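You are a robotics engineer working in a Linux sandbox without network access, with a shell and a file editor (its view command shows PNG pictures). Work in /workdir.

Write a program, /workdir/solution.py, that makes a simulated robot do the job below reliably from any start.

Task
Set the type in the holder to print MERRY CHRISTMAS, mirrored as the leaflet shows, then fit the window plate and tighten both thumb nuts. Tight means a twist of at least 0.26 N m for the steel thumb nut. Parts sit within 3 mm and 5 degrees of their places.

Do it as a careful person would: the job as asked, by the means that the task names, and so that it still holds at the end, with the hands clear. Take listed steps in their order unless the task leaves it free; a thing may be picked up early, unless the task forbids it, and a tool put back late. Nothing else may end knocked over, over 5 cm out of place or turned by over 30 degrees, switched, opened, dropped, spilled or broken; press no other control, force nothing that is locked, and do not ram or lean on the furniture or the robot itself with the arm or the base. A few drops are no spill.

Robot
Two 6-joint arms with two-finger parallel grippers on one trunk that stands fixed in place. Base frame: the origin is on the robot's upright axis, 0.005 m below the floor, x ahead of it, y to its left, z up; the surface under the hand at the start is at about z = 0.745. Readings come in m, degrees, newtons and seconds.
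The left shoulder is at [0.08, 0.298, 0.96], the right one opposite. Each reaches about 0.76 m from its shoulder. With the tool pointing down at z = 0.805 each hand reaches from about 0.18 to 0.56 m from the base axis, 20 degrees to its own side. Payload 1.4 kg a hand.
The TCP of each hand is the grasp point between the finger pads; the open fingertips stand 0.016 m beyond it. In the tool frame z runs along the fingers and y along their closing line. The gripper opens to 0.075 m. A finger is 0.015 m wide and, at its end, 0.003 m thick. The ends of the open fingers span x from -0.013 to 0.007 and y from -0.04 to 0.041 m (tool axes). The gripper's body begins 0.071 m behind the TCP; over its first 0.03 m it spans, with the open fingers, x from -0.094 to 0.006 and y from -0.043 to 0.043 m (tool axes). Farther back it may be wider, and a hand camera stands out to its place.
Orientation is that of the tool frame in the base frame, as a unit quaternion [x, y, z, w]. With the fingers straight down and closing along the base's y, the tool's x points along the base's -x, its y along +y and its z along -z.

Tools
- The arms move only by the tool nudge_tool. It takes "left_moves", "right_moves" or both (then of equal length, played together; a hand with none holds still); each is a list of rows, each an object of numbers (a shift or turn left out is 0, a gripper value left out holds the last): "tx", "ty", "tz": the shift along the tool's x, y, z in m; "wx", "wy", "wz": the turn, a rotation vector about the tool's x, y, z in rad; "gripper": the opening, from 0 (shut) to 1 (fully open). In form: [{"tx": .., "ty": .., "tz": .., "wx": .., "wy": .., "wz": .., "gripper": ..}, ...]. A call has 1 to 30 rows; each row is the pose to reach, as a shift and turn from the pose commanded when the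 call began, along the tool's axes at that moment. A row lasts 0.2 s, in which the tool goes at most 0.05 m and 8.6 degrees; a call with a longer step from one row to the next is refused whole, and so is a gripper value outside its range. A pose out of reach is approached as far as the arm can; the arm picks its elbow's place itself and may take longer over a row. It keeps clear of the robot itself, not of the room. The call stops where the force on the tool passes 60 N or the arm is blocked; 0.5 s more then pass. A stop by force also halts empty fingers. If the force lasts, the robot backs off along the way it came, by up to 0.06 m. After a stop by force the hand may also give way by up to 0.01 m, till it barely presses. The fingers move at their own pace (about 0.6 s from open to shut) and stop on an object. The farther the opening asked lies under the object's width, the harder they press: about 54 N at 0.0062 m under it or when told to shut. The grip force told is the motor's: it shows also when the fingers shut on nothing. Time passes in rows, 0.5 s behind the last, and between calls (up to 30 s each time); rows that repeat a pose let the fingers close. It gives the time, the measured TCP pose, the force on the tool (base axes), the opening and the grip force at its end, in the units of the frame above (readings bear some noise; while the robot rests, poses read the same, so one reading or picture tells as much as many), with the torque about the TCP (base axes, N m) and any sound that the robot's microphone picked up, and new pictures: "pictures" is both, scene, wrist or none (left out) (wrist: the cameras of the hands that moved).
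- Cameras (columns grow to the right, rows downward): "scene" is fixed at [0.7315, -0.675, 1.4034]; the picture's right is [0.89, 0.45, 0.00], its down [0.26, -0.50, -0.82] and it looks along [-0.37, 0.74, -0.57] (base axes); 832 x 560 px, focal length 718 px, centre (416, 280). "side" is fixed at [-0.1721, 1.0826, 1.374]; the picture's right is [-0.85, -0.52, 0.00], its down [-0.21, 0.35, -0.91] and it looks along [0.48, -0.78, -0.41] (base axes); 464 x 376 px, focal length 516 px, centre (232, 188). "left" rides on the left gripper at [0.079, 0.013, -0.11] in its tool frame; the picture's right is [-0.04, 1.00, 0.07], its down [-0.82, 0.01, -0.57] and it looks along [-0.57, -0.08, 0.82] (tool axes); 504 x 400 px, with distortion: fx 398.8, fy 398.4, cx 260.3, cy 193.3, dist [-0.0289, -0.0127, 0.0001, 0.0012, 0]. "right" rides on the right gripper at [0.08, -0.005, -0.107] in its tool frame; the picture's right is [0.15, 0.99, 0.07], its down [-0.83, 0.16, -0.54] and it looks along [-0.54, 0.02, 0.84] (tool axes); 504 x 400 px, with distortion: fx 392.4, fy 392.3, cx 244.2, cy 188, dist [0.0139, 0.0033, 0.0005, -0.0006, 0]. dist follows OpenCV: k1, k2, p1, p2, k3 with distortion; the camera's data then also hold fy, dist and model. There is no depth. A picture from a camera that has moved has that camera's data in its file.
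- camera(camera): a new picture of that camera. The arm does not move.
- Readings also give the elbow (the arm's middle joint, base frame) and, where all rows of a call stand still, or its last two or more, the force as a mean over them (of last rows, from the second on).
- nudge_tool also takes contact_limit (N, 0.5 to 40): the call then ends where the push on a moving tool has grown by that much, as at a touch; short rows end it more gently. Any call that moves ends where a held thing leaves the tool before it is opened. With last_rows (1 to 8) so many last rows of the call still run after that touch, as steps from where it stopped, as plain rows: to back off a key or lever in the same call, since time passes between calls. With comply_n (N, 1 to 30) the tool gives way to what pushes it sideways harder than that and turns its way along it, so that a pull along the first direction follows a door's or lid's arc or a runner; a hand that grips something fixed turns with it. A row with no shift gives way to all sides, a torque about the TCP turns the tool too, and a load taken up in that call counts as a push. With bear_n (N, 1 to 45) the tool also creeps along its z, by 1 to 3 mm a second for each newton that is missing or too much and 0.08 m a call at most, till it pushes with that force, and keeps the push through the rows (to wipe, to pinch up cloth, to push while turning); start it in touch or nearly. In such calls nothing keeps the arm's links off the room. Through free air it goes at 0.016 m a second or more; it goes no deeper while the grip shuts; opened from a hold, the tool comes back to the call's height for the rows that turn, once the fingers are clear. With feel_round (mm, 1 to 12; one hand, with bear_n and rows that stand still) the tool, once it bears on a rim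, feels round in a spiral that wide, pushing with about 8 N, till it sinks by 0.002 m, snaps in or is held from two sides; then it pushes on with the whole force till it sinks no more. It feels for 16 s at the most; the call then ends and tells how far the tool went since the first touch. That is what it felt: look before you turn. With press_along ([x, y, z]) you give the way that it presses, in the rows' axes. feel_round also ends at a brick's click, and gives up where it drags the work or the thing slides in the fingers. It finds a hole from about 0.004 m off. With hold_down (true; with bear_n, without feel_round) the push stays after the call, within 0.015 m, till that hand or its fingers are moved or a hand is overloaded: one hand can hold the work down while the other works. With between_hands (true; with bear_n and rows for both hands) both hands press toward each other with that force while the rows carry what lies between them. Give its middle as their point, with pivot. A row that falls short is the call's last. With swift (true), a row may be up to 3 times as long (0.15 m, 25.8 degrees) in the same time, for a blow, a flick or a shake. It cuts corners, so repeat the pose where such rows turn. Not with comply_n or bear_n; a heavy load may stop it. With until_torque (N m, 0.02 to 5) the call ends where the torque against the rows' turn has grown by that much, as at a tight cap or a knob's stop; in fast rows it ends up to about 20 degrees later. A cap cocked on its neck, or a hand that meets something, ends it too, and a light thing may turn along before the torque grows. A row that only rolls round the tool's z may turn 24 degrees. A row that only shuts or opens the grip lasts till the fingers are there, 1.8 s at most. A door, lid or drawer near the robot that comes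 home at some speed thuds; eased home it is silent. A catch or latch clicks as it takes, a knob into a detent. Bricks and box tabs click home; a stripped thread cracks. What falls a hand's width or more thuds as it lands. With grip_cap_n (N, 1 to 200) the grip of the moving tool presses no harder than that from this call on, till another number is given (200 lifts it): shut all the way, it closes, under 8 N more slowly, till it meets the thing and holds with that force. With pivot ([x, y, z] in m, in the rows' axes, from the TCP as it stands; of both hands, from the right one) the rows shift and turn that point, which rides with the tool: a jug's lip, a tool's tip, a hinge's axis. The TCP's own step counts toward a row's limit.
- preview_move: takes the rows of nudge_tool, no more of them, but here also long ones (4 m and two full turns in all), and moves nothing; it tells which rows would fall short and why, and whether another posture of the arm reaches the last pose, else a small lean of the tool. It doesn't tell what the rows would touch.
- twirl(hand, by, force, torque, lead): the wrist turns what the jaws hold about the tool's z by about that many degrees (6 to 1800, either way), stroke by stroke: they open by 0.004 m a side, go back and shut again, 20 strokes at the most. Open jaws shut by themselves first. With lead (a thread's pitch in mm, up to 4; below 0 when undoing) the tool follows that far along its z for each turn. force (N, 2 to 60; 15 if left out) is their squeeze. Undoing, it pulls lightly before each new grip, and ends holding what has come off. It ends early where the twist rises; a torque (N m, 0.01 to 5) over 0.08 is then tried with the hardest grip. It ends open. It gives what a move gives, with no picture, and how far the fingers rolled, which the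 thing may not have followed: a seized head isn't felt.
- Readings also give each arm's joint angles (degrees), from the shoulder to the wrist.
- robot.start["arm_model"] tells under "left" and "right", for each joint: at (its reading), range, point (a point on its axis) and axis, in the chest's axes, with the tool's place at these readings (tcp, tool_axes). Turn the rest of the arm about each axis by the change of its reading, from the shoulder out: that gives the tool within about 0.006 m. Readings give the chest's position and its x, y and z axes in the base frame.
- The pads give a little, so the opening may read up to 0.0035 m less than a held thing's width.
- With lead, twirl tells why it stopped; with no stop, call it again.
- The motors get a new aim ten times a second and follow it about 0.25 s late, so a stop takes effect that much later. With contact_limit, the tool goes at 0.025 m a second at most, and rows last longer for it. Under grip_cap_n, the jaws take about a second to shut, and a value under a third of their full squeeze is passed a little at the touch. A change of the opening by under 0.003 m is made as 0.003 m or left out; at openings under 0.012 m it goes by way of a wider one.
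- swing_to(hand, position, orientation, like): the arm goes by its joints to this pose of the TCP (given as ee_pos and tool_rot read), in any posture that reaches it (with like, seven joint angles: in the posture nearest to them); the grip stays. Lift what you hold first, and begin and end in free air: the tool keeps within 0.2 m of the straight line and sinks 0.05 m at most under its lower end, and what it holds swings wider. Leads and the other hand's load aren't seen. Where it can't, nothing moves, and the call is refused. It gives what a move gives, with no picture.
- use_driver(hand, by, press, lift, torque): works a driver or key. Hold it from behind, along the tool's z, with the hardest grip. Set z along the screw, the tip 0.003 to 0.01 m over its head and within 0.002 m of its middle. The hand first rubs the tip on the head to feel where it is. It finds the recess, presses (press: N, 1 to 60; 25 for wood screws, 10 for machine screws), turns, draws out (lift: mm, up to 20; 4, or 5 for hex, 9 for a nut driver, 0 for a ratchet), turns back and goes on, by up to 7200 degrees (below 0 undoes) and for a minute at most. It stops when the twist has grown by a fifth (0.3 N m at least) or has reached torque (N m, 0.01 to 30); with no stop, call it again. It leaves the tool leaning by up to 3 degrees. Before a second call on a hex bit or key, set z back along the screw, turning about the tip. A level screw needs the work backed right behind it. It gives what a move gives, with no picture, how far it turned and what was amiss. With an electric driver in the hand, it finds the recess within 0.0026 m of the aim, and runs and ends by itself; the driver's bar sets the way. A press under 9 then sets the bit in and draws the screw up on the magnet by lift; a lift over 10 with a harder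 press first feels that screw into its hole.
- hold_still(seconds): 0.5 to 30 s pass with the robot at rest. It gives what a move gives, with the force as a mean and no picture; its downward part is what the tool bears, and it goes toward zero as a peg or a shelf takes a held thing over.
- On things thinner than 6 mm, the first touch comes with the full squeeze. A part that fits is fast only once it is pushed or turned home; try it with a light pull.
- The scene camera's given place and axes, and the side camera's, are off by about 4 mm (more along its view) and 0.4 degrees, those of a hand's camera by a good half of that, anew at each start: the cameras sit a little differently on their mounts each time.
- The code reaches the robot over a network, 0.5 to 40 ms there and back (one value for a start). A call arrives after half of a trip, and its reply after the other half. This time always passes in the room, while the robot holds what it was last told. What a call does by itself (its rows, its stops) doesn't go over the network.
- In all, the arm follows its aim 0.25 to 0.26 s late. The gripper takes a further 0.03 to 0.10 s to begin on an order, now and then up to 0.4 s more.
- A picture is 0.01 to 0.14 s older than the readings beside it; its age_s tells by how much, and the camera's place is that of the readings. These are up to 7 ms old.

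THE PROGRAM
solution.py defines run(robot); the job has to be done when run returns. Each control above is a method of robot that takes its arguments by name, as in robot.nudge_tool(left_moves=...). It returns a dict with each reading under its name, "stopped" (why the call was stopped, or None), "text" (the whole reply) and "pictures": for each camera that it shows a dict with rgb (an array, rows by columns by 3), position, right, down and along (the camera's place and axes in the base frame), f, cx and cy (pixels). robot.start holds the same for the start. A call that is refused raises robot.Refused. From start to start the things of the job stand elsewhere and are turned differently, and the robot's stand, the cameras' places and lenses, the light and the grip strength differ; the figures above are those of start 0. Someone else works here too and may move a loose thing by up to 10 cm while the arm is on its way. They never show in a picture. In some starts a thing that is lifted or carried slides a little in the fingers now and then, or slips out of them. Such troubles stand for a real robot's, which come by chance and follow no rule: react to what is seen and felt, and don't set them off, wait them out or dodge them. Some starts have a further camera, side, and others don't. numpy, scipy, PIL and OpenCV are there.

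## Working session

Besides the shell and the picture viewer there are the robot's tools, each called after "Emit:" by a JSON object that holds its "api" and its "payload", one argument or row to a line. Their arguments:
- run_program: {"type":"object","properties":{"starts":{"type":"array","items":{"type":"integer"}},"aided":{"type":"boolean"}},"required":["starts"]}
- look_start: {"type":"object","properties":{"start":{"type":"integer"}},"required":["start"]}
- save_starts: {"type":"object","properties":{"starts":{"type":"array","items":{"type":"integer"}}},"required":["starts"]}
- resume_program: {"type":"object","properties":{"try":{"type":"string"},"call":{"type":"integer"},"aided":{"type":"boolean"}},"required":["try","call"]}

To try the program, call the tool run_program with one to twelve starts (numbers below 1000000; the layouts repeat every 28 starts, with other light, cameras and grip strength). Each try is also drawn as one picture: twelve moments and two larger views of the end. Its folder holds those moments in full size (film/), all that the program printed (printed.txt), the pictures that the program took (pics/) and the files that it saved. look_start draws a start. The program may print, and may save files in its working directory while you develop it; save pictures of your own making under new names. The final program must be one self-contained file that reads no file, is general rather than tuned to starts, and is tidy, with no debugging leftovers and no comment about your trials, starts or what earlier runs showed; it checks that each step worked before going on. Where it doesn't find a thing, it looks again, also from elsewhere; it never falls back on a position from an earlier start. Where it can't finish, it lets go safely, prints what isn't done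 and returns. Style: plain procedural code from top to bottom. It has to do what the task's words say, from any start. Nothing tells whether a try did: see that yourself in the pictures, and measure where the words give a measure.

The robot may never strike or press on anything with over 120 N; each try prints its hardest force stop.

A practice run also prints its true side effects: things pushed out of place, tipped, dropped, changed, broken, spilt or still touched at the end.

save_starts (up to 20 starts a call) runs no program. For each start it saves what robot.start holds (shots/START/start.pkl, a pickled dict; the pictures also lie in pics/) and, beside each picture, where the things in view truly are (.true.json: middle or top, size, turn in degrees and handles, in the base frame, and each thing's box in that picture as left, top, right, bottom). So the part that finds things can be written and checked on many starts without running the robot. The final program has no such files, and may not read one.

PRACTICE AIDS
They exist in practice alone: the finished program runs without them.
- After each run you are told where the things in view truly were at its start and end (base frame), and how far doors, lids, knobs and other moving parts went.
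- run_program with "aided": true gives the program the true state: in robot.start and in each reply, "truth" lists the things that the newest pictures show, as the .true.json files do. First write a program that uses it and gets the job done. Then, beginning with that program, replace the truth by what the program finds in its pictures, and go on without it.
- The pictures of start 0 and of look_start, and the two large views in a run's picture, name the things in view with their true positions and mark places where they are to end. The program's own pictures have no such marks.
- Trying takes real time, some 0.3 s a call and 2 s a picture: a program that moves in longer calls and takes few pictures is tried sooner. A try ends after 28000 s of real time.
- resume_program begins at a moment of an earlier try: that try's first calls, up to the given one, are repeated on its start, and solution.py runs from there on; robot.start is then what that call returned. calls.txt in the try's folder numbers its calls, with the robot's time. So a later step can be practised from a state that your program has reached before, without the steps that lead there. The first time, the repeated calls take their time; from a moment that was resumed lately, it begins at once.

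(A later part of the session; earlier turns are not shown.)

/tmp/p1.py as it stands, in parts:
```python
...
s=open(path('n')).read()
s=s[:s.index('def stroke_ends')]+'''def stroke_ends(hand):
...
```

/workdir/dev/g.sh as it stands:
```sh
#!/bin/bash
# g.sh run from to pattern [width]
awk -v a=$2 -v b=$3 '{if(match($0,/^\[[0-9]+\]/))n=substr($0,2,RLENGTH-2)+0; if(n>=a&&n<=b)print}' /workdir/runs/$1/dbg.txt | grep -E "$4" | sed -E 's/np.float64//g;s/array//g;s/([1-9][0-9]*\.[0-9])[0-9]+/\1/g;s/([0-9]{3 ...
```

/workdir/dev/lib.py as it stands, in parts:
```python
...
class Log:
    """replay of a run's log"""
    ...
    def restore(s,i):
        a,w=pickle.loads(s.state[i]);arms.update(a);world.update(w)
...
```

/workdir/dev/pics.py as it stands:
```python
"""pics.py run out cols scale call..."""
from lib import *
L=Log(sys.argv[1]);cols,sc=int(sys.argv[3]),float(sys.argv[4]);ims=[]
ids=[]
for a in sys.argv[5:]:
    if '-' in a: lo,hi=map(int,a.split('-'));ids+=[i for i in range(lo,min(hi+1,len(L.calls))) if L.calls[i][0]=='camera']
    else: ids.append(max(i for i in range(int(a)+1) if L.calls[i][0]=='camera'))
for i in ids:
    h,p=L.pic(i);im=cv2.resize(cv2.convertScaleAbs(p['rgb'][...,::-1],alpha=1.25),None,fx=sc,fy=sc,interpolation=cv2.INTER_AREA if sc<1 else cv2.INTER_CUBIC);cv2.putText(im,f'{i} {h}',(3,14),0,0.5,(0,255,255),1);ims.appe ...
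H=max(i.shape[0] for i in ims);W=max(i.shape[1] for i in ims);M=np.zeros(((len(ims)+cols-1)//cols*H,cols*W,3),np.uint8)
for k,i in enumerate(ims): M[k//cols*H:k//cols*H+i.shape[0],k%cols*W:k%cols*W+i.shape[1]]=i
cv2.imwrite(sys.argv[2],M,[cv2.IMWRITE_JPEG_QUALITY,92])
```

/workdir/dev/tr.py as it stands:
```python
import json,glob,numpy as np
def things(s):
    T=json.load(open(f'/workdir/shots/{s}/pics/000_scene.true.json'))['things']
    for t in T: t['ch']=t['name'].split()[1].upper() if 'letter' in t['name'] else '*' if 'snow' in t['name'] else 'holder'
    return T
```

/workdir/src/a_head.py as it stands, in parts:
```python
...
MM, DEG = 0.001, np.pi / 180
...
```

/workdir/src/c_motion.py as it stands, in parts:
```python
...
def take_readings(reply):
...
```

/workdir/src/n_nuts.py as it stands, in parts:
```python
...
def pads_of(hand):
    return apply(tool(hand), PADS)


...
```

Emit:
{"api": "run_program", "payload": {
  "starts": [18,20,27,2,46,48,29,31,32,35,36,37],
  "aided": true
}}

```text
start 18: the program ran to its end; ended at 888 s after 421 calls; force stops 0; side effects: none; picture: runs/031_start18/film.png
truly, at the start (base frame, m): wooden type holder middle [0.587, -0.007, 0.757], turned -86.0 degrees; snowflake type block middle [0.426, 0.058, 0.745], turned -176.0 degrees; letter m type block middle [0.491, -0.215, 0.745], turned -153.0 degrees; letter e type block middle [0.516, -0.112, 0.753], turned 101.0 degrees; letter r type block middle [0.402, -0.076, 0.745], turned -113.0 degrees; letter r type block middle [0.495, 0.067, 0.753], turned -28.0 degrees; letter y type block middle [0.35, -0.271, 0.745], turned 70.0 degrees; snowflake type block middle [0.416, 0.208, 0.739], turned -19.0 degrees; letter c type block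 middle [0.574, 0.196, 0.753], turned -86.0 degrees; letter h type block middle [0.449, -0.34, 0.745], turned -128.0 degrees; letter r type block middle [0.463, 0.172, 0.753], turned -2.0 degrees; letter i type block middle [0.521, -0.277, 0.753], turned 48.0 degrees; letter s type block middle [0.345, 0.156, 0.745], turned -50.0 degrees; letter t type block middle [0.734, 0.172, 0.753], turned -122.0 degrees; letter m type block middle [0.732, -0.296, 0.753], turned -89.0 degrees; letter a type block middle [0.745, -0.219, 0.753], turned 157.0 degrees
truly, at the end (base frame, m): wooden type holder middle [0.586, -0.005, 0.757], turned -86.0 degrees; snowflake type block middle [0.426, 0.058, 0.745], turned -176.0 degrees; letter m type block middle [0.491, -0.215, 0.745], turned -153.0 degrees; letter e type block middle [0.516, -0.112, 0.753], turned 101.0 degrees; letter r type block middle [0.402, -0.076, 0.745], turned -113.0 degrees; letter r type block middle [0.495, 0.067, 0.753], turned -28.0 degrees; letter y type block middle [0.35, -0.271, 0.745], turned 70.0 degrees; snowflake type block middle [0.303, 0.021, 0.745], turned -121.0 degrees; letter c type block middle [0.574, 0.196, 0.753], turned -86.0 degrees; letter h type block middle [0.449, -0.34, 0.745], turned -128.0 degrees; letter r type block middle [0.463, 0.172, 0.753], turned -2.0 degrees; letter i type block middle [0.521, -0.277, 0.753], turned 48.0 degrees; letter s type block middle [0.346, 0.16, 0.745], turned -50.0 degrees; letter t type block middle [0.319, -0.062, 0.745], turned -141.0 degrees; letter m type block middle [0.345, -0.142, 0.745], turned -42.0 degrees; letter a type block middle [0.406, -0.2, 0.745], turned -157.0 degrees
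16 3 nut r723 t0; nut r723 t51; A r686 t0; T r684 t0; M r668 t0; block r364 t90;
16 moves, left:  ALL 2 failed 11
real 612 cpu 40 MB 272

start 20: the program ran to its end; ended at 912 s after 410 calls; force stops 0; side effects: none; picture: runs/031_start20/film.png
truly, at the start (base frame, m): wooden type holder middle [0.566, -0.152, 0.77], turned -98.0 degrees; snowflake type block middle [0.417, 0.015, 0.752], turned -14.0 degrees; letter m type block middle [0.392, -0.256, 0.754], turned -112.0 degrees; letter e type block middle [0.672, 0.092, 0.766], turned -110.0 degrees; letter r type block middle [0.36, 0.149, 0.758], turned 80.0 degrees; letter r type block middle [0.399, -0.491, 0.758], turned -139.0 degrees; letter y type block middle [0.535, -0.338, 0.766], turned -153.0 degrees; snowflake type block middle [0.44, 0.152, 0.758], turned -95.0 degrees; letter c type block middle [0.462, -0.095, 0.766], turned 103.0 degrees; letter h type block middle [0.479, -0.389, 0.766], turned 5.0 degrees; letter r type block middle [0.534, 0.163, 0.766], turned 158.0 degrees; letter i type block middle [0.349, -0.143, 0.758], turned 148.0 degrees; letter s type block middle [0.394, -0.038, 0.758], turned 163.0 degrees; letter t type block middle [0.392, -0.203, 0.758], turned 23.0 degrees; letter m type block middle [0.657, -0.426, 0.766], turned -169.0 degrees; letter a type block middle [0.745, 0.128, 0.766], turned 34.0 degrees
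truly, at the end (base frame, m): wooden type holder middle [0.566, -0.152, 0.77], turned -98.0 degrees; snowflake type block middle [0.282, -0.437, 0.758], turned 119.0 degrees; letter m type block middle [0.392, -0.256, 0.754], turned -112.0 degrees; letter e type block middle [0.343, 0.061, 0.758], turned -141.0 degrees; letter r type block middle [0.36, 0.149, 0.758], turned 80.0 degrees; letter r type block middle [0.399, -0.491, 0.758], turned -139.0 degrees; letter y type block middle [0.535, -0.338, 0.766], turned -153.0 degrees; snowflake type block middle [0.404, 0.228, 0.758], turned -99.0 degrees; letter c type block middle [0.462, -0.095, 0.766], turned 103.0 degrees; letter h type block middle [0.479, -0.389, 0.766], turned 5.0 degrees; letter r type block middle [0.534, 0.163, 0.766], turned 158.0 degrees; letter i type block middle [0.349, -0.143, 0.758], turned 148.0 degrees; letter s type block middle [0.394, -0.038, 0.758], turned 163.0 degrees; letter t type block middle [0.392, -0.203, 0.758], turned 23.0 degrees; letter m type block middle [0.657, -0.426, 0.766], turned -169.0 degrees; letter a type block middle [0.443, 0.242, 0.758], turned 15.0 degrees
16 2 nut r735 t2; A r702 t0; E r644 t0; block r456 t90; block r334 t98;
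16 moves, left: block r334 t98; **?ACEHIMRRRSSTY 2 failed 12
real 610 cpu 38 MB 286

start 27: the program ran to its end; ended at 523 s after 249 calls; force stops 0; side effects: none; picture: runs/031_start27/film.png
truly, at the start (base frame, m): wooden type holder middle [0.495, 0.003, 0.759], turned -93.0 degrees; snowflake type block middle [0.297, 0.107, 0.747], turned 123.0 degrees; letter m type block middle [0.398, 0.048, 0.754], turned 64.0 degrees; letter e type block middle [0.392, -0.296, 0.754], turned -88.0 degrees; letter r type block middle [0.403, -0.243, 0.754], turned 104.0 degrees; letter r type block middle [0.307, 0.049, 0.747], turned 19.0 degrees; letter y type block middle [0.317, -0.116, 0.747], turned -63.0 degrees; snowflake type block middle [0.422, 0.014, 0.754], turned 102.0 degrees; letter c type block middle [0.402, 0.187, 0.754], turned 114.0 degrees; letter h type block middle [0.562, -0.3, 0.754], turned -171.0 degrees; letter r type block middle [0.251, 0.037, 0.747], turned -28.0 degrees; letter i type block middle [0.211, -0.083, 0.747], turned -152.0 degrees; letter s type block middle [0.469, 0.178, 0.754], turned 139.0 degrees; letter t type block middle [0.592, 0.316, 0.754], turned 89.0 degrees; letter m type block middle [0.576, 0.158, 0.754], turned 88.0 degrees; letter a type block middle [0.403, 0.102, 0.754], turned -96.0 degrees
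truly, at the end (base frame, m): wooden type holder middle [0.495, 0.003, 0.759], turned -93.0 degrees; snowflake type block middle [0.297, 0.107, 0.747], turned 123.0 degrees; letter m type block middle [0.398, 0.048, 0.754], turned 64.0 degrees; letter e type block middle [0.392, -0.296, 0.754], turned -88.0 degrees; letter r type block middle [0.403, -0.243, 0.754], turned 104.0 degrees; letter r type block middle [0.307, 0.049, 0.747], turned 19.0 degrees; letter y type block middle [0.317, -0.116, 0.747], turned -63.0 degrees; snowflake type block middle [0.422, 0.014, 0.754], turned 102.0 degrees; letter c type block middle [0.402, 0.187, 0.754], turned 114.0 degrees; letter h type block middle [0.562, -0.3, 0.754], turned -171.0 degrees; letter r type block middle [0.251, 0.037, 0.747], turned -28.0 degrees; letter i type block middle [0.37, -0.423, 0.747], turned 161.0 degrees; letter s type block middle [0.469, 0.178, 0.754], turned 139.0 degrees; letter t type block middle [0.592, 0.316, 0.754], turned 89.0 degrees; letter m type block middle [0.576, 0.158, 0.754], turned 88.0 degrees; letter a type block middle [0.403, 0.102, 0.754], turned -96.0 degrees
16 2 nut r646 t12; block r638 t100; I r264 t0;
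4 moves, left:  ALL 2 failed 0
real 377 cpu 24 MB 258

start 2: the program ran to its end; ended at 693 s after 327 calls; force stops 0; side effects: none; picture: runs/031_start2/film.png
truly, at the start (base frame, m): wooden type holder middle [0.534, 0.074, 0.774], turned -94.0 degrees; snowflake type block middle [0.378, 0.43, 0.762], turned 29.0 degrees; letter m type block middle [0.332, -0.057, 0.762], turned -74.0 degrees; letter e type block middle [0.712, 0.269, 0.755], turned 3.0 degrees; letter r type block middle [0.581, 0.386, 0.769], turned 2.0 degrees; letter r type block middle [0.623, -0.065, 0.769], turned 177.0 degrees; letter y type block middle [0.345, 0.128, 0.762], turned -128.0 degrees; snowflake type block middle [0.344, 0.253, 0.755], turned -128.0 degrees; letter c type block middle [0.45, 0.046, 0.769], turned -168.0 degrees; letter h type block middle [0.337, -0.192, 0.762], turned 52.0 degrees; letter r type block middle [0.373, 0.03, 0.762], turned 76.0 degrees; letter i type block middle [0.362, -0.126, 0.762], turned -155.0 degrees; letter s type block middle [0.363, 0.222, 0.765], turned 91.0 degrees; letter t type block middle [0.568, -0.258, 0.755], turned -51.0 degrees; letter m type block middle [0.313, 0.309, 0.762], turned -30.0 degrees; letter a type block middle [0.42, 0.125, 0.769], turned 173.0 degrees
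truly, at the end (base frame, m): wooden type holder middle [0.534, 0.074, 0.774], turned -94.0 degrees; snowflake type block middle [0.378, 0.43, 0.762], turned 29.0 degrees; letter m type block middle [0.332, -0.057, 0.762], turned -74.0 degrees; letter e type block middle [0.363, -0.42, 0.762], turned -101.0 degrees; letter r type block middle [0.581, 0.386, 0.769], turned 2.0 degrees; letter r type block middle [0.622, -0.065, 0.769], turned 178.0 degrees; letter y type block middle [0.345, 0.128, 0.762], turned -128.0 degrees; snowflake type block middle [0.266, 0.121, 0.762], turned 59.0 degrees; letter c type block middle [0.45, 0.046, 0.769], turned -168.0 degrees; letter h type block middle [0.337, -0.192, 0.762], turned 52.0 degrees; letter r type block middle [0.373, 0.03, 0.762], turned 76.0 degrees; letter i type block middle [0.362, -0.126, 0.762], turned -155.0 degrees; letter s type block middle [0.328, 0.503, 0.762], turned 60.0 degrees; letter t type block middle [0.343, -0.341, 0.762], turned -60.0 degrees; letter m type block middle [0.313, 0.309, 0.762], turned -30.0 degrees; letter a type block middle [0.42, 0.125, 0.769], turned 173.0 degrees
16 2 S r711 t0; block r647 t90; nut r647 t0; block r508 t89; S r310 t22; block r283 t89;
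9 moves, left:  ALL 2 failed 1
real 477 cpu 32 MB 250

start 46: the program ran to its end; ended at 508 s after 246 calls; force stops 0; side effects: none; picture: runs/031_start46/film.png
truly, at the start (base frame, m): wooden type holder middle [0.587, -0.007, 0.757], turned -86.0 degrees; snowflake type block middle [0.426, 0.059, 0.745], turned -176.0 degrees; letter m type block middle [0.491, -0.215, 0.745], turned -153.0 degrees; letter e type block middle [0.516, -0.112, 0.753], turned 101.0 degrees; letter r type block middle [0.402, -0.076, 0.745], turned -113.0 degrees; letter r type block middle [0.495, 0.067, 0.753], turned -28.0 degrees; letter y type block middle [0.35, -0.271, 0.745], turned 70.0 degrees; snowflake type block middle [0.422, 0.202, 0.739], turned 11.0 degrees; letter c type block middle [0.574, 0.196, 0.753], turned -86.0 degrees; letter h type block middle [0.449, -0.34, 0.745], turned -128.0 degrees; letter r type block middle [0.463, 0.172, 0.753], turned -2.0 degrees; letter i type block middle [0.521, -0.277, 0.753], turned 48.0 degrees; letter s type block middle [0.345, 0.157, 0.745], turned -49.0 degrees; letter t type block middle [0.734, 0.172, 0.753], turned -122.0 degrees; letter m type block middle [0.732, -0.296, 0.753], turned -89.0 degrees; letter a type block middle [0.745, -0.219, 0.753], turned 157.0 degrees
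truly, at the end (base frame, m): wooden type holder middle [0.587, -0.007, 0.757], turned -86.0 degrees; snowflake type block middle [0.426, 0.059, 0.745], turned -176.0 degrees; letter m type block middle [0.491, -0.215, 0.745], turned -153.0 degrees; letter e type block middle [0.516, -0.112, 0.753], turned 101.0 degrees; letter r type block middle [0.402, -0.076, 0.745], turned -113.0 degrees; letter r type block middle [0.495, 0.067, 0.753], turned -28.0 degrees; letter y type block middle [0.35, -0.271, 0.745], turned 70.0 degrees; snowflake type block middle [0.324, 0.302, 0.745], turned 60.0 degrees; letter c type block middle [0.574, 0.196, 0.753], turned -86.0 degrees; letter h type block middle [0.449, -0.34, 0.745], turned -128.0 degrees; letter r type block middle [0.463, 0.172, 0.753], turned -2.0 degrees; letter i type block middle [0.521, -0.277, 0.753], turned 48.0 degrees; letter s type block middle [0.345, 0.157, 0.745], turned -49.0 degrees; letter t type block middle [0.362, -0.178, 0.745], turned -159.0 degrees; letter m type block middle [0.325, -0.039, 0.745], turned -41.0 degrees; letter a type block middle [0.285, 0.443, 0.745], turned -80.0 degrees
16 2 nut r774 t48; T r691 t0; A r684 t0; M r669 t0; block r372 t90;
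5 moves, left: nut r774 t48; ALL 2 failed 0
real 367 cpu 28 MB 269

start 48: the program ran to its end; ended at 693 s after 332 calls; force stops 0; side effects: none; picture: runs/031_start48/film.png
truly, at the start (base frame, m): wooden type holder middle [0.566, -0.152, 0.77], turned -98.0 degrees; snowflake type block middle [0.412, 0.006, 0.752], turned -15.0 degrees; letter m type block middle [0.394, -0.257, 0.754], turned -115.0 degrees; letter e type block middle [0.672, 0.092, 0.766], turned -110.0 degrees; letter r type block middle [0.36, 0.149, 0.758], turned 80.0 degrees; letter r type block middle [0.399, -0.491, 0.758], turned -139.0 degrees; letter y type block middle [0.535, -0.338, 0.766], turned -153.0 degrees; snowflake type block middle [0.44, 0.152, 0.758], turned -95.0 degrees; letter c type block middle [0.462, -0.095, 0.766], turned 103.0 degrees; letter h type block middle [0.479, -0.389, 0.766], turned 5.0 degrees; letter r type block middle [0.534, 0.163, 0.766], turned 158.0 degrees; letter i type block middle [0.349, -0.143, 0.758], turned 148.0 degrees; letter s type block middle [0.394, -0.038, 0.758], turned 163.0 degrees; letter t type block middle [0.392, -0.203, 0.758], turned 23.0 degrees; letter m type block middle [0.657, -0.426, 0.766], turned -169.0 degrees; letter a type block middle [0.745, 0.128, 0.766], turned 34.0 degrees
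truly, at the end (base frame, m): wooden type holder middle [0.566, -0.152, 0.77], turned -98.0 degrees; snowflake type block middle [0.28, -0.441, 0.758], turned 120.0 degrees; letter m type block middle [0.378, -0.339, 0.758], turned -178.0 degrees; letter e type block middle [0.343, 0.059, 0.758], turned -140.0 degrees; letter r type block middle [0.36, 0.149, 0.758], turned 80.0 degrees; letter r type block middle [0.399, -0.491, 0.758], turned -139.0 degrees; letter y type block middle [0.535, -0.338, 0.766], turned -153.0 degrees; snowflake type block middle [0.44, 0.152, 0.758], turned -95.0 degrees; letter c type block middle [0.462, -0.095, 0.766], turned 103.0 degrees; letter h type block middle [0.479, -0.389, 0.766], turned 5.0 degrees; letter r type block middle [0.534, 0.163, 0.766], turned 158.0 degrees; letter i type block middle [0.349, -0.143, 0.758], turned 148.0 degrees; letter s type block middle [0.394, -0.038, 0.758], turned 163.0 degrees; letter t type block middle [0.392, -0.203, 0.758], turned 23.0 degrees; letter m type block middle [0.657, -0.426, 0.766], turned -169.0 degrees; letter a type block middle [0.455, 0.235, 0.758], turned 40.0 degrees
16 2 nut r730 t1; A r705 t0; E r645 t0; block r460 t90; block r335 t98;
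11 moves, left:  ALL 2 failed 6
real 487 cpu 34 MB 272

start 29: the program ran to its end; ended at 511 s after 240 calls; force stops 0; side effects: none; picture: runs/031_start29/film.png
truly, at the start (base frame, m): wooden type holder middle [0.572, -0.097, 0.759], turned -89.0 degrees; snowflake type block middle [0.365, -0.153, 0.747], turned 149.0 degrees; letter m type block middle [0.601, -0.424, 0.754], turned 37.0 degrees; letter e type block middle [0.482, -0.077, 0.754], turned 5.0 degrees; letter r type block middle [0.483, -0.217, 0.754], turned 106.0 degrees; letter r type block middle [0.361, -0.217, 0.747], turned 9.0 degrees; letter y type block middle [0.5, -0.442, 0.747], turned 68.0 degrees; snowflake type block middle [0.274, -0.015, 0.747], turned 177.0 degrees; letter c type block middle [0.518, 0.079, 0.754], turned 166.0 degrees; letter h type block middle [0.477, -0.336, 0.741], turned 27.0 degrees; letter r type block middle [0.704, -0.371, 0.754], turned -136.0 degrees; letter i type block middle [0.59, -0.309, 0.754], turned 4.0 degrees; letter s type block middle [0.248, 0.052, 0.747], turned 78.0 degrees; letter t type block middle [0.408, -0.199, 0.747], turned -90.0 degrees; letter m type block middle [0.366, -0.103, 0.747], turned -117.0 degrees; letter a type block middle [0.452, 0.017, 0.754], turned 151.0 degrees
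truly, at the end (base frame, m): wooden type holder middle [0.572, -0.097, 0.759], turned -89.0 degrees; snowflake type block middle [0.365, -0.153, 0.747], turned 149.0 degrees; letter m type block middle [0.601, -0.424, 0.754], turned 37.0 degrees; letter e type block middle [0.482, -0.077, 0.754], turned 5.0 degrees; letter r type block middle [0.483, -0.217, 0.754], turned 106.0 degrees; letter r type block middle [0.361, -0.217, 0.747], turned 9.0 degrees; letter y type block middle [0.5, -0.442, 0.747], turned 68.0 degrees; snowflake type block middle [0.274, -0.015, 0.747], turned 177.0 degrees; letter c type block middle [0.518, 0.079, 0.754], turned 166.0 degrees; letter h type block middle [0.345, -0.402, 0.747], turned 120.0 degrees; letter r type block middle [0.342, 0.036, 0.747], turned -43.0 degrees; letter i type block middle [0.59, -0.309, 0.754], turned 4.0 degrees; letter s type block middle [0.248, 0.052, 0.747], turned 78.0 degrees; letter t type block middle [0.408, -0.199, 0.747], turned -90.0 degrees; letter m type block middle [0.366, -0.103, 0.747], turned -117.0 degrees; letter a type block middle [0.452, 0.017, 0.754], turned 151.0 degrees
16 3 nut r755 t48; R r641 t0; nut r632 t0; block r413 t90;
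3 moves, left: nut r755 t48; ALL 3 failed 0
real 362 cpu 31 MB 273

start 31: the program ran to its end; ended at 501 s after 230 calls; force stops 0; side effects: none; picture: runs/031_start31/film.png
truly, at the start (base frame, m): wooden type holder middle [0.517, 0.015, 0.775], turned -79.0 degrees; snowflake type block middle [0.331, 0.006, 0.763], turned 150.0 degrees; letter m type block middle [0.291, -0.235, 0.763], turned 101.0 degrees; letter e type block middle [0.475, -0.31, 0.771], turned -9.0 degrees; letter r type block middle [0.338, -0.142, 0.763], turned 36.0 degrees; letter r type block middle [0.279, -0.161, 0.763], turned -44.0 degrees; letter y type block middle [0.316, -0.076, 0.763], turned 131.0 degrees; snowflake type block middle [0.478, 0.24, 0.771], turned 172.0 degrees; letter c type block middle [0.416, 0.003, 0.771], turned 31.0 degrees; letter h type block middle [0.306, 0.084, 0.763], turned -167.0 degrees; letter r type block middle [0.414, 0.271, 0.771], turned 32.0 degrees; letter i type block middle [0.411, 0.312, 0.771], turned 93.0 degrees; letter s type block middle [0.405, 0.044, 0.771], turned 176.0 degrees; letter t type block middle [0.629, 0.231, 0.771], turned -18.0 degrees; letter m type block middle [0.359, 0.182, 0.771], turned 102.0 degrees; letter a type block middle [0.661, -0.253, 0.771], turned 14.0 degrees
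truly, at the end (base frame, m): wooden type holder middle [0.517, 0.015, 0.775], turned -79.0 degrees; snowflake type block middle [0.331, 0.006, 0.763], turned 150.0 degrees; letter m type block middle [0.291, -0.235, 0.763], turned 101.0 degrees; letter e type block middle [0.475, -0.31, 0.771], turned -9.0 degrees; letter r type block middle [0.338, -0.142, 0.763], turned 36.0 degrees; letter r type block middle [0.279, -0.161, 0.763], turned -44.0 degrees; letter y type block middle [0.316, -0.076, 0.763], turned 131.0 degrees; snowflake type block middle [0.478, 0.24, 0.771], turned 172.0 degrees; letter c type block middle [0.416, 0.003, 0.771], turned 31.0 degrees; letter h type block middle [0.306, 0.084, 0.763], turned -167.0 degrees; letter r type block middle [0.414, 0.271, 0.771], turned 32.0 degrees; letter i type block middle [0.411, 0.312, 0.771], turned 93.0 degrees; letter s type block middle [0.405, 0.044, 0.771], turned 176.0 degrees; letter t type block middle [0.629, 0.231, 0.771], turned -18.0 degrees; letter m type block middle [0.359, 0.182, 0.771], turned 102.0 degrees; letter a type block middle [0.663, -0.253, 0.771], turned 15.0 degrees
16 2 block r710 t90;
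3 moves, left:  **ACEHIMMRRRSTY 2 failed 3
real 352 cpu 29 MB 277

start 32: the program ran to its end; ended at 456 s after 222 calls; force stops 0; side effects: none; picture: runs/031_start32/film.png
truly, at the start (base frame, m): wooden type holder middle [0.514, -0.075, 0.758], turned -108.0 degrees; snowflake type block middle [0.306, -0.024, 0.746], turned 153.0 degrees; letter m type block middle [0.565, -0.352, 0.753], turned 157.0 degrees; letter e type block middle [0.588, 0.253, 0.753], turned 151.0 degrees; letter r type block middle [0.356, 0.118, 0.746], turned 154.0 degrees; letter r type block middle [0.322, -0.193, 0.746], turned 81.0 degrees; letter y type block middle [0.282, -0.231, 0.746], turned -74.0 degrees; snowflake type block middle [0.453, 0.037, 0.753], turned 69.0 degrees; letter c type block middle [0.616, 0.264, 0.753], turned -16.0 degrees; letter h type block middle [0.396, -0.142, 0.753], turned 120.0 degrees; letter r type block middle [0.444, -0.035, 0.753], turned 97.0 degrees; letter i type block middle [0.421, -0.088, 0.753], turned 7.0 degrees; letter s type block middle [0.407, -0.27, 0.753], turned 110.0 degrees; letter t type block middle [0.522, 0.256, 0.753], turned 72.0 degrees; letter m type block middle [0.386, -0.039, 0.746], turned 89.0 degrees; letter a type block middle [0.714, 0.136, 0.753], turned -60.0 degrees
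truly, at the end (base frame, m): wooden type holder middle [0.514, -0.075, 0.758], turned -108.0 degrees; snowflake type block middle [0.306, -0.024, 0.746], turned 153.0 degrees; letter m type block middle [0.565, -0.352, 0.753], turned 157.0 degrees; letter e type block middle [0.588, 0.253, 0.753], turned 151.0 degrees; letter r type block middle [0.356, 0.118, 0.746], turned 154.0 degrees; letter r type block middle [0.322, -0.193, 0.746], turned 81.0 degrees; letter y type block middle [0.282, -0.231, 0.746], turned -74.0 degrees; snowflake type block middle [0.453, 0.037, 0.753], turned 69.0 degrees; letter c type block middle [0.616, 0.264, 0.753], turned -16.0 degrees; letter h type block middle [0.396, -0.142, 0.753], turned 120.0 degrees; letter r type block middle [0.444, -0.035, 0.753], turned 97.0 degrees; letter i type block middle [0.421, -0.088, 0.753], turned 7.0 degrees; letter s type block middle [0.407, -0.27, 0.753], turned 110.0 degrees; letter t type block middle [0.522, 0.256, 0.753], turned 72.0 degrees; letter m type block middle [0.386, -0.039, 0.746], turned 89.0 degrees; letter a type block middle [0.386, 0.201, 0.746], turned -59.0 degrees
16 2 A r672 t0; nut r625 t0; block r625 t89;
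4 moves, left:  ALL 2 failed 0
real 331 cpu 26 MB 242

start 35: the program ran to its end; ended at 512 s after 236 calls; force stops 0; side effects: none; picture: runs/031_start35/film.png
truly, at the start (base frame, m): wooden type holder middle [0.49, -0.079, 0.756], turned -107.0 degrees; snowflake type block middle [0.286, 0.199, 0.744], turned -127.0 degrees; letter m type block middle [0.312, -0.236, 0.744], turned -89.0 degrees; letter e type block middle [0.534, -0.282, 0.752], turned -31.0 degrees; letter r type block middle [0.342, 0.14, 0.744], turned 132.0 degrees; letter r type block middle [0.348, -0.031, 0.744], turned 171.0 degrees; letter y type block middle [0.291, -0.362, 0.744], turned -152.0 degrees; snowflake type block middle [0.386, 0.135, 0.739], turned -30.0 degrees; letter c type block middle [0.407, -0.366, 0.752], turned -161.0 degrees; letter h type block middle [0.559, 0.065, 0.752], turned -160.0 degrees; letter r type block middle [0.392, 0.27, 0.744], turned -43.0 degrees; letter i type block middle [0.439, -0.456, 0.744], turned -58.0 degrees; letter s type block middle [0.422, -0.038, 0.752], turned -108.0 degrees; letter t type block middle [0.382, -0.048, 0.739], turned -9.0 degrees; letter m type block middle [0.369, 0.032, 0.744], turned -35.0 degrees; letter a type block middle [0.514, 0.172, 0.752], turned 160.0 degrees
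truly, at the end (base frame, m): wooden type holder middle [0.49, -0.079, 0.756], turned -107.0 degrees; snowflake type block middle [0.286, 0.199, 0.744], turned -127.0 degrees; letter m type block middle [0.312, -0.236, 0.744], turned -89.0 degrees; letter e type block middle [0.534, -0.282, 0.752], turned -31.0 degrees; letter r type block middle [0.342, 0.14, 0.744], turned 132.0 degrees; letter r type block middle [0.348, -0.031, 0.744], turned 171.0 degrees; letter y type block middle [0.291, -0.362, 0.744], turned -152.0 degrees; snowflake type block middle [0.302, 0.399, 0.744], turned 86.0 degrees; letter c type block middle [0.407, -0.366, 0.752], turned -161.0 degrees; letter h type block middle [0.559, 0.065, 0.752], turned -160.0 degrees; letter r type block middle [0.392, 0.27, 0.744], turned -43.0 degrees; letter i type block middle [0.439, -0.456, 0.744], turned -58.0 degrees; letter s type block middle [0.422, -0.038, 0.752], turned -108.0 degrees; letter t type block middle [0.325, -0.141, 0.744], turned -60.0 degrees; letter m type block middle [0.369, 0.032, 0.744], turned -35.0 degrees; letter a type block middle [0.514, 0.172, 0.752], turned 160.0 degrees
16 2 nut r647 t0; block r406 t89; block r362 t90;
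3 moves, left:  ALL 2 failed 0
real 356 cpu 27 MB 250

start 36: the program ran to its end; ended at 590 s after 275 calls; force stops 0; side effects: none; picture: runs/031_start36/film.png
truly, at the start (base frame, m): wooden type holder middle [0.558, -0.045, 0.761], turned -90.0 degrees; snowflake type block middle [0.412, -0.041, 0.749], turned 42.0 degrees; letter m type block middle [0.314, -0.231, 0.749], turned -103.0 degrees; letter e type block middle [0.631, 0.142, 0.757], turned -71.0 degrees; letter r type block middle [0.267, 0.153, 0.749], turned 52.0 degrees; letter r type block middle [0.471, 0.076, 0.757], turned -32.0 degrees; letter y type block middle [0.544, -0.222, 0.757], turned 107.0 degrees; snowflake type block middle [0.446, -0.269, 0.757], turned -160.0 degrees; letter c type block middle [0.685, 0.251, 0.757], turned 16.0 degrees; letter h type block middle [0.509, -0.322, 0.757], turned -154.0 degrees; letter r type block middle [0.543, 0.273, 0.757], turned 18.0 degrees; letter i type block middle [0.434, -0.383, 0.749], turned -158.0 degrees; letter s type block middle [0.4, 0.106, 0.749], turned -135.0 degrees; letter t type block middle [0.388, 0.021, 0.749], turned 10.0 degrees; letter m type block middle [0.294, 0.265, 0.749], turned -130.0 degrees; letter a type block middle [0.575, -0.281, 0.757], turned 75.0 degrees
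truly, at the end (base frame, m): wooden type holder middle [0.558, -0.045, 0.761], turned -90.0 degrees; snowflake type block middle [0.412, -0.041, 0.749], turned 42.0 degrees; letter m type block middle [0.314, -0.231, 0.749], turned -103.0 degrees; letter e type block middle [0.631, 0.142, 0.757], turned -71.0 degrees; letter r type block middle [0.267, 0.153, 0.749], turned 52.0 degrees; letter r type block middle [0.471, 0.076, 0.757], turned -32.0 degrees; letter y type block middle [0.544, -0.222, 0.757], turned 107.0 degrees; snowflake type block middle [0.446, -0.269, 0.757], turned -160.0 degrees; letter c type block middle [0.685, 0.251, 0.757], turned 16.0 degrees; letter h type block middle [0.509, -0.322, 0.757], turned -154.0 degrees; letter r type block middle [0.543, 0.273, 0.757], turned 18.0 degrees; letter i type block middle [0.434, -0.383, 0.749], turned -158.0 degrees; letter s type block middle [0.4, 0.106, 0.749], turned -135.0 degrees; letter t type block middle [0.301, 0.066, 0.749], turned 11.0 degrees; letter m type block middle [0.294, 0.265, 0.749], turned -130.0 degrees; letter a type block middle [0.575, -0.281, 0.757], turned 75.0 degrees
16 2 block r735 t107; nut r642 t0; nut r628 t0;
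4 moves, left:  **ACEHIMMRRRSSY 2 failed 2
real 416 cpu 32 MB 255

start 37: the program ran to its end; ended at 428 s after 215 calls; force stops 0; side effects: none; picture: runs/031_start37/film.png
truly, at the start (base frame, m): wooden type holder middle [0.556, -0.048, 0.765], turned -76.0 degrees; snowflake type block middle [0.401, 0.202, 0.746], turned -157.0 degrees; letter m type block middle [0.416, 0.086, 0.752], turned -136.0 degrees; letter e type block middle [0.737, -0.304, 0.76], turned -89.0 degrees; letter r type block middle [0.664, 0.261, 0.76], turned 142.0 degrees; letter r type block middle [0.544, 0.153, 0.76], turned 74.0 degrees; letter y type block middle [0.593, -0.212, 0.76], turned -109.0 degrees; snowflake type block middle [0.398, 0.314, 0.752], turned -49.0 degrees; letter c type block middle [0.469, 0.097, 0.76], turned 121.0 degrees; letter h type block middle [0.421, -0.047, 0.752], turned -171.0 degrees; letter r type block middle [0.307, 0.227, 0.752], turned -24.0 degrees; letter i type block middle [0.401, -0.223, 0.752], turned -36.0 degrees; letter s type block middle [0.412, 0.033, 0.752], turned -110.0 degrees; letter t type block middle [0.391, -0.368, 0.752], turned -10.0 degrees; letter m type block middle [0.503, 0.326, 0.752], turned -53.0 degrees; letter a type block middle [0.489, -0.129, 0.76], turned -172.0 degrees
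truly, at the end (base frame, m): wooden type holder middle [0.556, -0.048, 0.765], turned -76.0 degrees; snowflake type block middle [0.325, 0.141, 0.752], turned 60.0 degrees; letter m type block middle [0.416, 0.086, 0.752], turned -136.0 degrees; letter e type block middle [0.347, -0.093, 0.752], turned -40.0 degrees; letter r type block middle [0.664, 0.261, 0.76], turned 142.0 degrees; letter r type block middle [0.544, 0.153, 0.76], turned 74.0 degrees; letter y type block middle [0.593, -0.212, 0.76], turned -109.0 degrees; snowflake type block middle [0.398, 0.314, 0.752], turned -49.0 degrees; letter c type block middle [0.469, 0.097, 0.76], turned 121.0 degrees; letter h type block middle [0.421, -0.047, 0.752], turned -171.0 degrees; letter r type block middle [0.307, 0.227, 0.752], turned -24.0 degrees; letter i type block middle [0.401, -0.223, 0.752], turned -36.0 degrees; letter s type block middle [0.412, 0.033, 0.752], turned -110.0 degrees; letter t type block middle [0.391, -0.368, 0.752], turned -10.0 degrees; letter m type block middle [0.503, 0.326, 0.752], turned -53.0 degrees; letter a type block middle [0.489, -0.129, 0.76], turned -172.0 degrees
16 2 E r679 t0; nut r648 t0; block r352 t89;
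3 moves, left:  ALL 2 failed 0
real 310 cpu 24 MB 281
```

```bash
cd /workdir; for s in 18 20 31 36; do echo "== $s"; bash dev/g.sh 031_start$s 0 9999 'inspected|FOUND|TAKE|RAKE|gripped|confirm|STOPPED' 112 | sed -n '/FOUND/,$p' | sed -E 's/(confirm [a-z]+ [0-9.]+ \[[^ ]+ [^ ]+ [^ ]+).*/\1]/; s/None,? //; s/[()]//g' | head -44 | paste - - ; done
```

```text
== 18
[165] FOUND CRRATS*MMHEYRIS? 3 0.62	[165] RAKE nut [774 189 750] [-4.8 88.5 -54.4 -97.2 -4.5 61.7]
[169] confirm nut 0.35 [0.53 -3.8 -2.0]	[176] inspected [774 189 760] None
[189] TAKE block A [741 -218 762] right 1.6 to [400 -200 740] lean 56	[192] confirm block 0.58 [1.3 -4.3 -1.2]
[198] gripped 18.2 18.5	[205] confirm block 0.62 [4.1 -0.08 1.3]
[205] RAKE nut [775 -196 754] [4.5 87.0 -50.3 -102 3.4 -61.4]	[207] confirm nut 0.73 [0.49 3.0 -1.4]
[219] inspected [776 -193 760] 'nut', 0.82, [776, -194, 754], 0.07	[219] RAKE nut [776 -194 754] [12.1 87.6 -51.6 -101 -3.3 65.3]
[221] confirm nut 0.76 [1.2 -1.8 -0.73]	[233] inspected [778 -196 760] 'nut', 0.82, [775, -196, 754], 0.04
[233] RAKE nut [775 -196 754] [12.4 87.1 -46.4 -106 -3.7 90.1]	[236] confirm nut 0.81 [0.74 -0.64 -0.07]
[248] inspected [776 -197 760] 'nut', 0.81, [774, -196, 754], 0.08	[248] RAKE nut [774 -196 754] [4.2 89.7 -60.7 -85.5 3.4 -85.7]
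[250] confirm nut 0.76 [0.37 1.9 -0.83]	[262] inspected [774 -194 760] 'nut', 0.83, [775, -196, 754], 0.04
[262] RAKE nut [775 -196 754] [7.0 84.7 -41.4 -108 -7.8 -91.7]	[265] confirm nut 0.76 [0.61 1.3 -0.65]
[277] inspected [775 -194 760] 'nut', 0.82, [775, -196, 754], 0.10	[277] RAKE nut [775 -196 754] [9.7 86.2 -53.5 -89.0 7.1 96.7]
[279] confirm nut 0.79 [1.4 -0.32 0.29]	[291] inspected [776 -197 760] 'nut', 0.82, [775, -196 , 754], 0.06
[291] RAKE nut [775 -196 754] [6.4 84.7 -46.1 -102 19.7 76.5]	[294] confirm nut 0.81 [2.2 -1.3 -0.6]
[306] inspected [777 -197 760] 'nut', 0.83, [773, -197, 754], 0.03	[306] RAKE nut [773 -197 754] [6.9 89.6 -64.1 -81.8 -7.2 -67.9]
[308] confirm nut 0.78 [-0.66 -0.3 -0.73]	[320] inspected [773 -197 760] 'nut', 0.82, [773, -197, 754], 0.05
[320] TAKE nut [773 -197 754] right 5.7 to [300 60. 740] lean 56	[322] confirm nut 0.65 [-1.1 0.49 -4.3]
[331] gripped 0 25.6	[340] inspected [772 -196 760] 'nut', 0.80, [774, -198, 753], 0.07
[340] RAKE nut [774 -198 753] [9.4 90.1 -65.0 -81.5 7.3 71.8]	[342] confirm nut 0.83 [0.96 -1.1 -0.57]
[354] inspected [775 -199 760] 'nut', 0.84, [765, -200, 754], 0.03	[354] TAKE nut [765 -200 754] right 4.3 to [380 -500 740] lean 56
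[356] confirm nut 0.65 [-0.37 -1.7 -2.5]	[363] gripped 24.6 25.6
[370] confirm nut 0.61 [0.99 -1.1 3.3]	[370] TAKE block T [731 171 761] left 1.4 to [320 -60. 740] lean 53
== 20
[179] FOUND *HRSCRRSAMYTI?E? 2 0.61	[179] TAKE block A [740 127 761] left 4.3 to [440 240 740] lean 56.1
[181] confirm block 0.51 [2.8 0.42 -0.67]	[186] gripped 21.3 21.4
[193] confirm block 0.34 [-2.9 0.26 2.3]	[200] inspected [440 240 760] 'block', 'A', 0.62, [437, 240, 753], 0.44
[200] TAKE block E [669 92.5 761] left 0.57 to [340 60. 740] lean 40	[202] confirm block 0.64 [-0.09 -0.18 -0.43]
[208] gripped 15.7 16.3	[215] confirm block 0.58 [0.51 -1.4 2.1]
[215] RAKE nut [758 69.3 747] [-14.0 89.7 -57.8 -98.7 -5.4 62.4]	[217] confirm nut 0.64 [0.55 0.41 1.2]
[228] inspected [758 69.7 760] 'nut', 0.73, [748, 71.6, 754], 0.78	[228] RAKE nut [748 71.6 754] [-21.5 83.4 -45.9 -104 1.3 -64.3]
[230] confirm nut 0.64 [2.5 2.2 -0.61]	[241] inspected [751 73.9 760] 'nut', 0.74, [754, 70.1, 745], 2.7
[241] RAKE nut [754 70.1 745] [-13.5 88.0 -49.6 -105 -5.8 87.2]	[243] confirm nut 0.64 [0.31 1.8 1.2]
[254] inspected [755 71.9 760] 'nut', 0.75, [747, 71.7, 748], 1.8	[254] RAKE nut [747 71.7 748] [-22. 84.4 -42.6 -108 1.7 -89.1]
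[256] confirm nut 0.68 [0.23 -0.97 1.1]	[267] inspected [748 70.8 760] 'nut', 0.73, [740, 73.7 , 754], 0.61
[267] RAKE nut [740 73.7 754] [-16.5 81.7 -50.5 -88.6 5.1 68.8]	[269] confirm nut 0.66 [-0.03 -1.4 -1.2]
[281] inspected [740 72.2 760] 'nut', 0.77, [744, 72.7, 748], 2.8	[281] RAKE nut [744 72.7 748] [-19.0 84.3 -54.6 -87.1 -9.3 -70.9]
[283] confirm nut 0.63 [-1.0 -2.5 2.9]	[294] inspected [743 70.1 760] 'nut', 0.75, [735, 75.1, 754], 0.52
[294] RAKE nut [735 75.1 754] [-13.9 79.0 -36.5 -109 -5.5 62.3]	[296] confirm nut 0.68 [0. -2.7 -1.5]
[308] inspected [735 72.3 760] 'nut', 0.75, [735, 74.9, 753], 0.00	[308] RAKE nut [735 74.9 753] [-13.5 79.8 -39.8 -100 -5.7 86.7]
[311] confirm nut 0.69 [0.42 0.2 0.51]	[322] inspected [736 75.1 760] 'nut', 0.75, [735, 74.5, 754], 0.22
[322] RAKE nut [735 74.5 754] [-22.0 84.1 -57.1 -78.7 1.0 -88.3]	[324] confirm nut 0.73 [2.1 1.9 -0.76]
[335] inspected [737 76.4 760] 'nut', 0.73, [736, 76.0, 753], 0.31	[335] RAKE nut [736 76.0 753] [-16.0 81.2 -51.0 -81.6 4.3 94.2]
[337] confirm nut 0.73 [-0.52 -1.1 -1.1]	[348] inspected [736 74.8 760] 'nut', 0.77, [733, 77.1, 754], 0.01
[348] RAKE nut [733 77.1 754] [-19.5 76.9 -32.3 -109 17.6 73.6]	[351] confirm nut 0.70 [0.02 -0.66 -0.88]
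[362] inspected [733 76.5 760] 'nut', 0.75, [730, 78.5, 753], 0.04	[362] RAKE nut [730 78.5 753] [-23.7 84.5 -56.6 -84.7 11.2 -56.8]
== 31
[166] FOUND E*SCITYMHARR*RM? 2 0.66	[166] RAKE block [747 -120 747] [17.4 81.9 -42.7 -102 -1.2 63.9]
[169] confirm block 0.47 [2.9 -0.08 -1.5]	[180] inspected [750 -120 760] 'block', 0.50, [746, -120, 748], 89.7
[180] RAKE block [746 -120 748] [9.5 82.1 -42.2 -100 5.8 -87.3]	[182] confirm block 0.45 [1.5 2.7 -2.0]
[193] inspected [747 -117 760] 'block', 0.48, [746, -121, 748], 89.1	[193] RAKE block [746 -121 748] [10.0 83.1 -51.3 -89.3 5.1 -62.4]
[196] confirm block 0.39 [0.3 2.2 -1.1]	[207] inspected [747 -118 760] None
[230] inspected [734 -131 760] None	
== 36
[188] FOUND SRERHMAMS*YICR*? 2 0.68	[188] RAKE block [778 144 755] [-16.1 88.8 -54.3 -101 2.0 -87.8]
[192] confirm block 0.32 [2.1 3.9 1.1]	[198] inspected [778 144 760] 'block', 0.43, [778, 146, 753], 101
[198] RAKE block [778 146 753] [-15.5 90.1 -59.8 -97.2 1.6 -63.0]	[201] confirm block 0.38 [-5.7 -3.0 10.9]
[212] inspected [771 143 760] None	[229] inspected [731 272 760] None
[236] inspected [759 156 760] None	[243] inspected [671 228 760] None
[243] TAKE nut [682 144 754] left 0.60 to [360 380 740] lean 40	[245] confirm nut 0.8 [1.0 1.3 0.92]
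[250] gripped 24.1 25.1	[257] confirm nut 0.63 [0.96 1.9 1.6]
[257] TAKE nut [687 -272 754] right 0.49 to [320 0. 740] lean 40	[260] confirm nut 0.78 [-0.4 -1.5 -1.1]
[268] gripped 23.8 25.1	[275] confirm nut 0.64 [1.4 0.67 2.2]
```

```bash
cd /workdir/dev; cat > k7.py <<'E'
from lib import *
L=Log('031_start18');L.restore(min(L.state))
for lo in (207,221,236,250,342):
  o=[]
  for i in range(lo,lo+5):
    n,k,r=L.calls[i]
    if n=='camera': continue
    take_readings(r);o.append('%s %s'%((pads_of('right')/MM).round(0),np.array(r['right_wrist_force']).round(0)))
  print(*o[1:4])
E
python k7.py; python pics.py 031_start31 /tmp/a.png 4 0.62 169 174-180; python pics.py 031_start36 /tmp/b.png 4 0.62 192 193-198; python pics.py 031_start18 /tmp/c.png 4 0.62 207 170-176; python -c "
import cv2,numpy as np
ims=[cv2.imread('/tmp/%s.png'%n) for n in 'abc'];print([i.shape for i in ims]);cv2.imwrite('/tmp/d.png',np.vstack([i[:248] for i in ims]))"
```

```text
[ 789. -193.  772.] [-2.  0. -0.] [ 792. -188.  767.] [1. 0. 1.] [ 755. -196.  760.] [-1.  0.  0.]
[ 790. -195.  772.] [-8. -1.  2.] [ 795. -194.  762.] [-12.  -1.   3.] [ 751. -203.  751.] [-4. -2.  1.]
[ 790. -196.  777.] [-6. -2.  1.] [ 791. -196.  761.] [-1.  0.  1.] [ 747. -203.  749.] [-1. -1. -1.]
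[ 788. -192.  775.] [11.  2. -2.] [ 792. -192.  758.] [-1. -0.  1.] [ 746. -196.  749.] [ 2.  0. -1.]
[ 791. -197.  781.] [-9. -1.  2.] [ 795. -197.  757.] [ 1.  0. -2.] [ 750. -204.  754.] [ 4.  1. -1.]
[(248, 1248, 3), (248, 1248, 3), (248, 1248, 3)]
```

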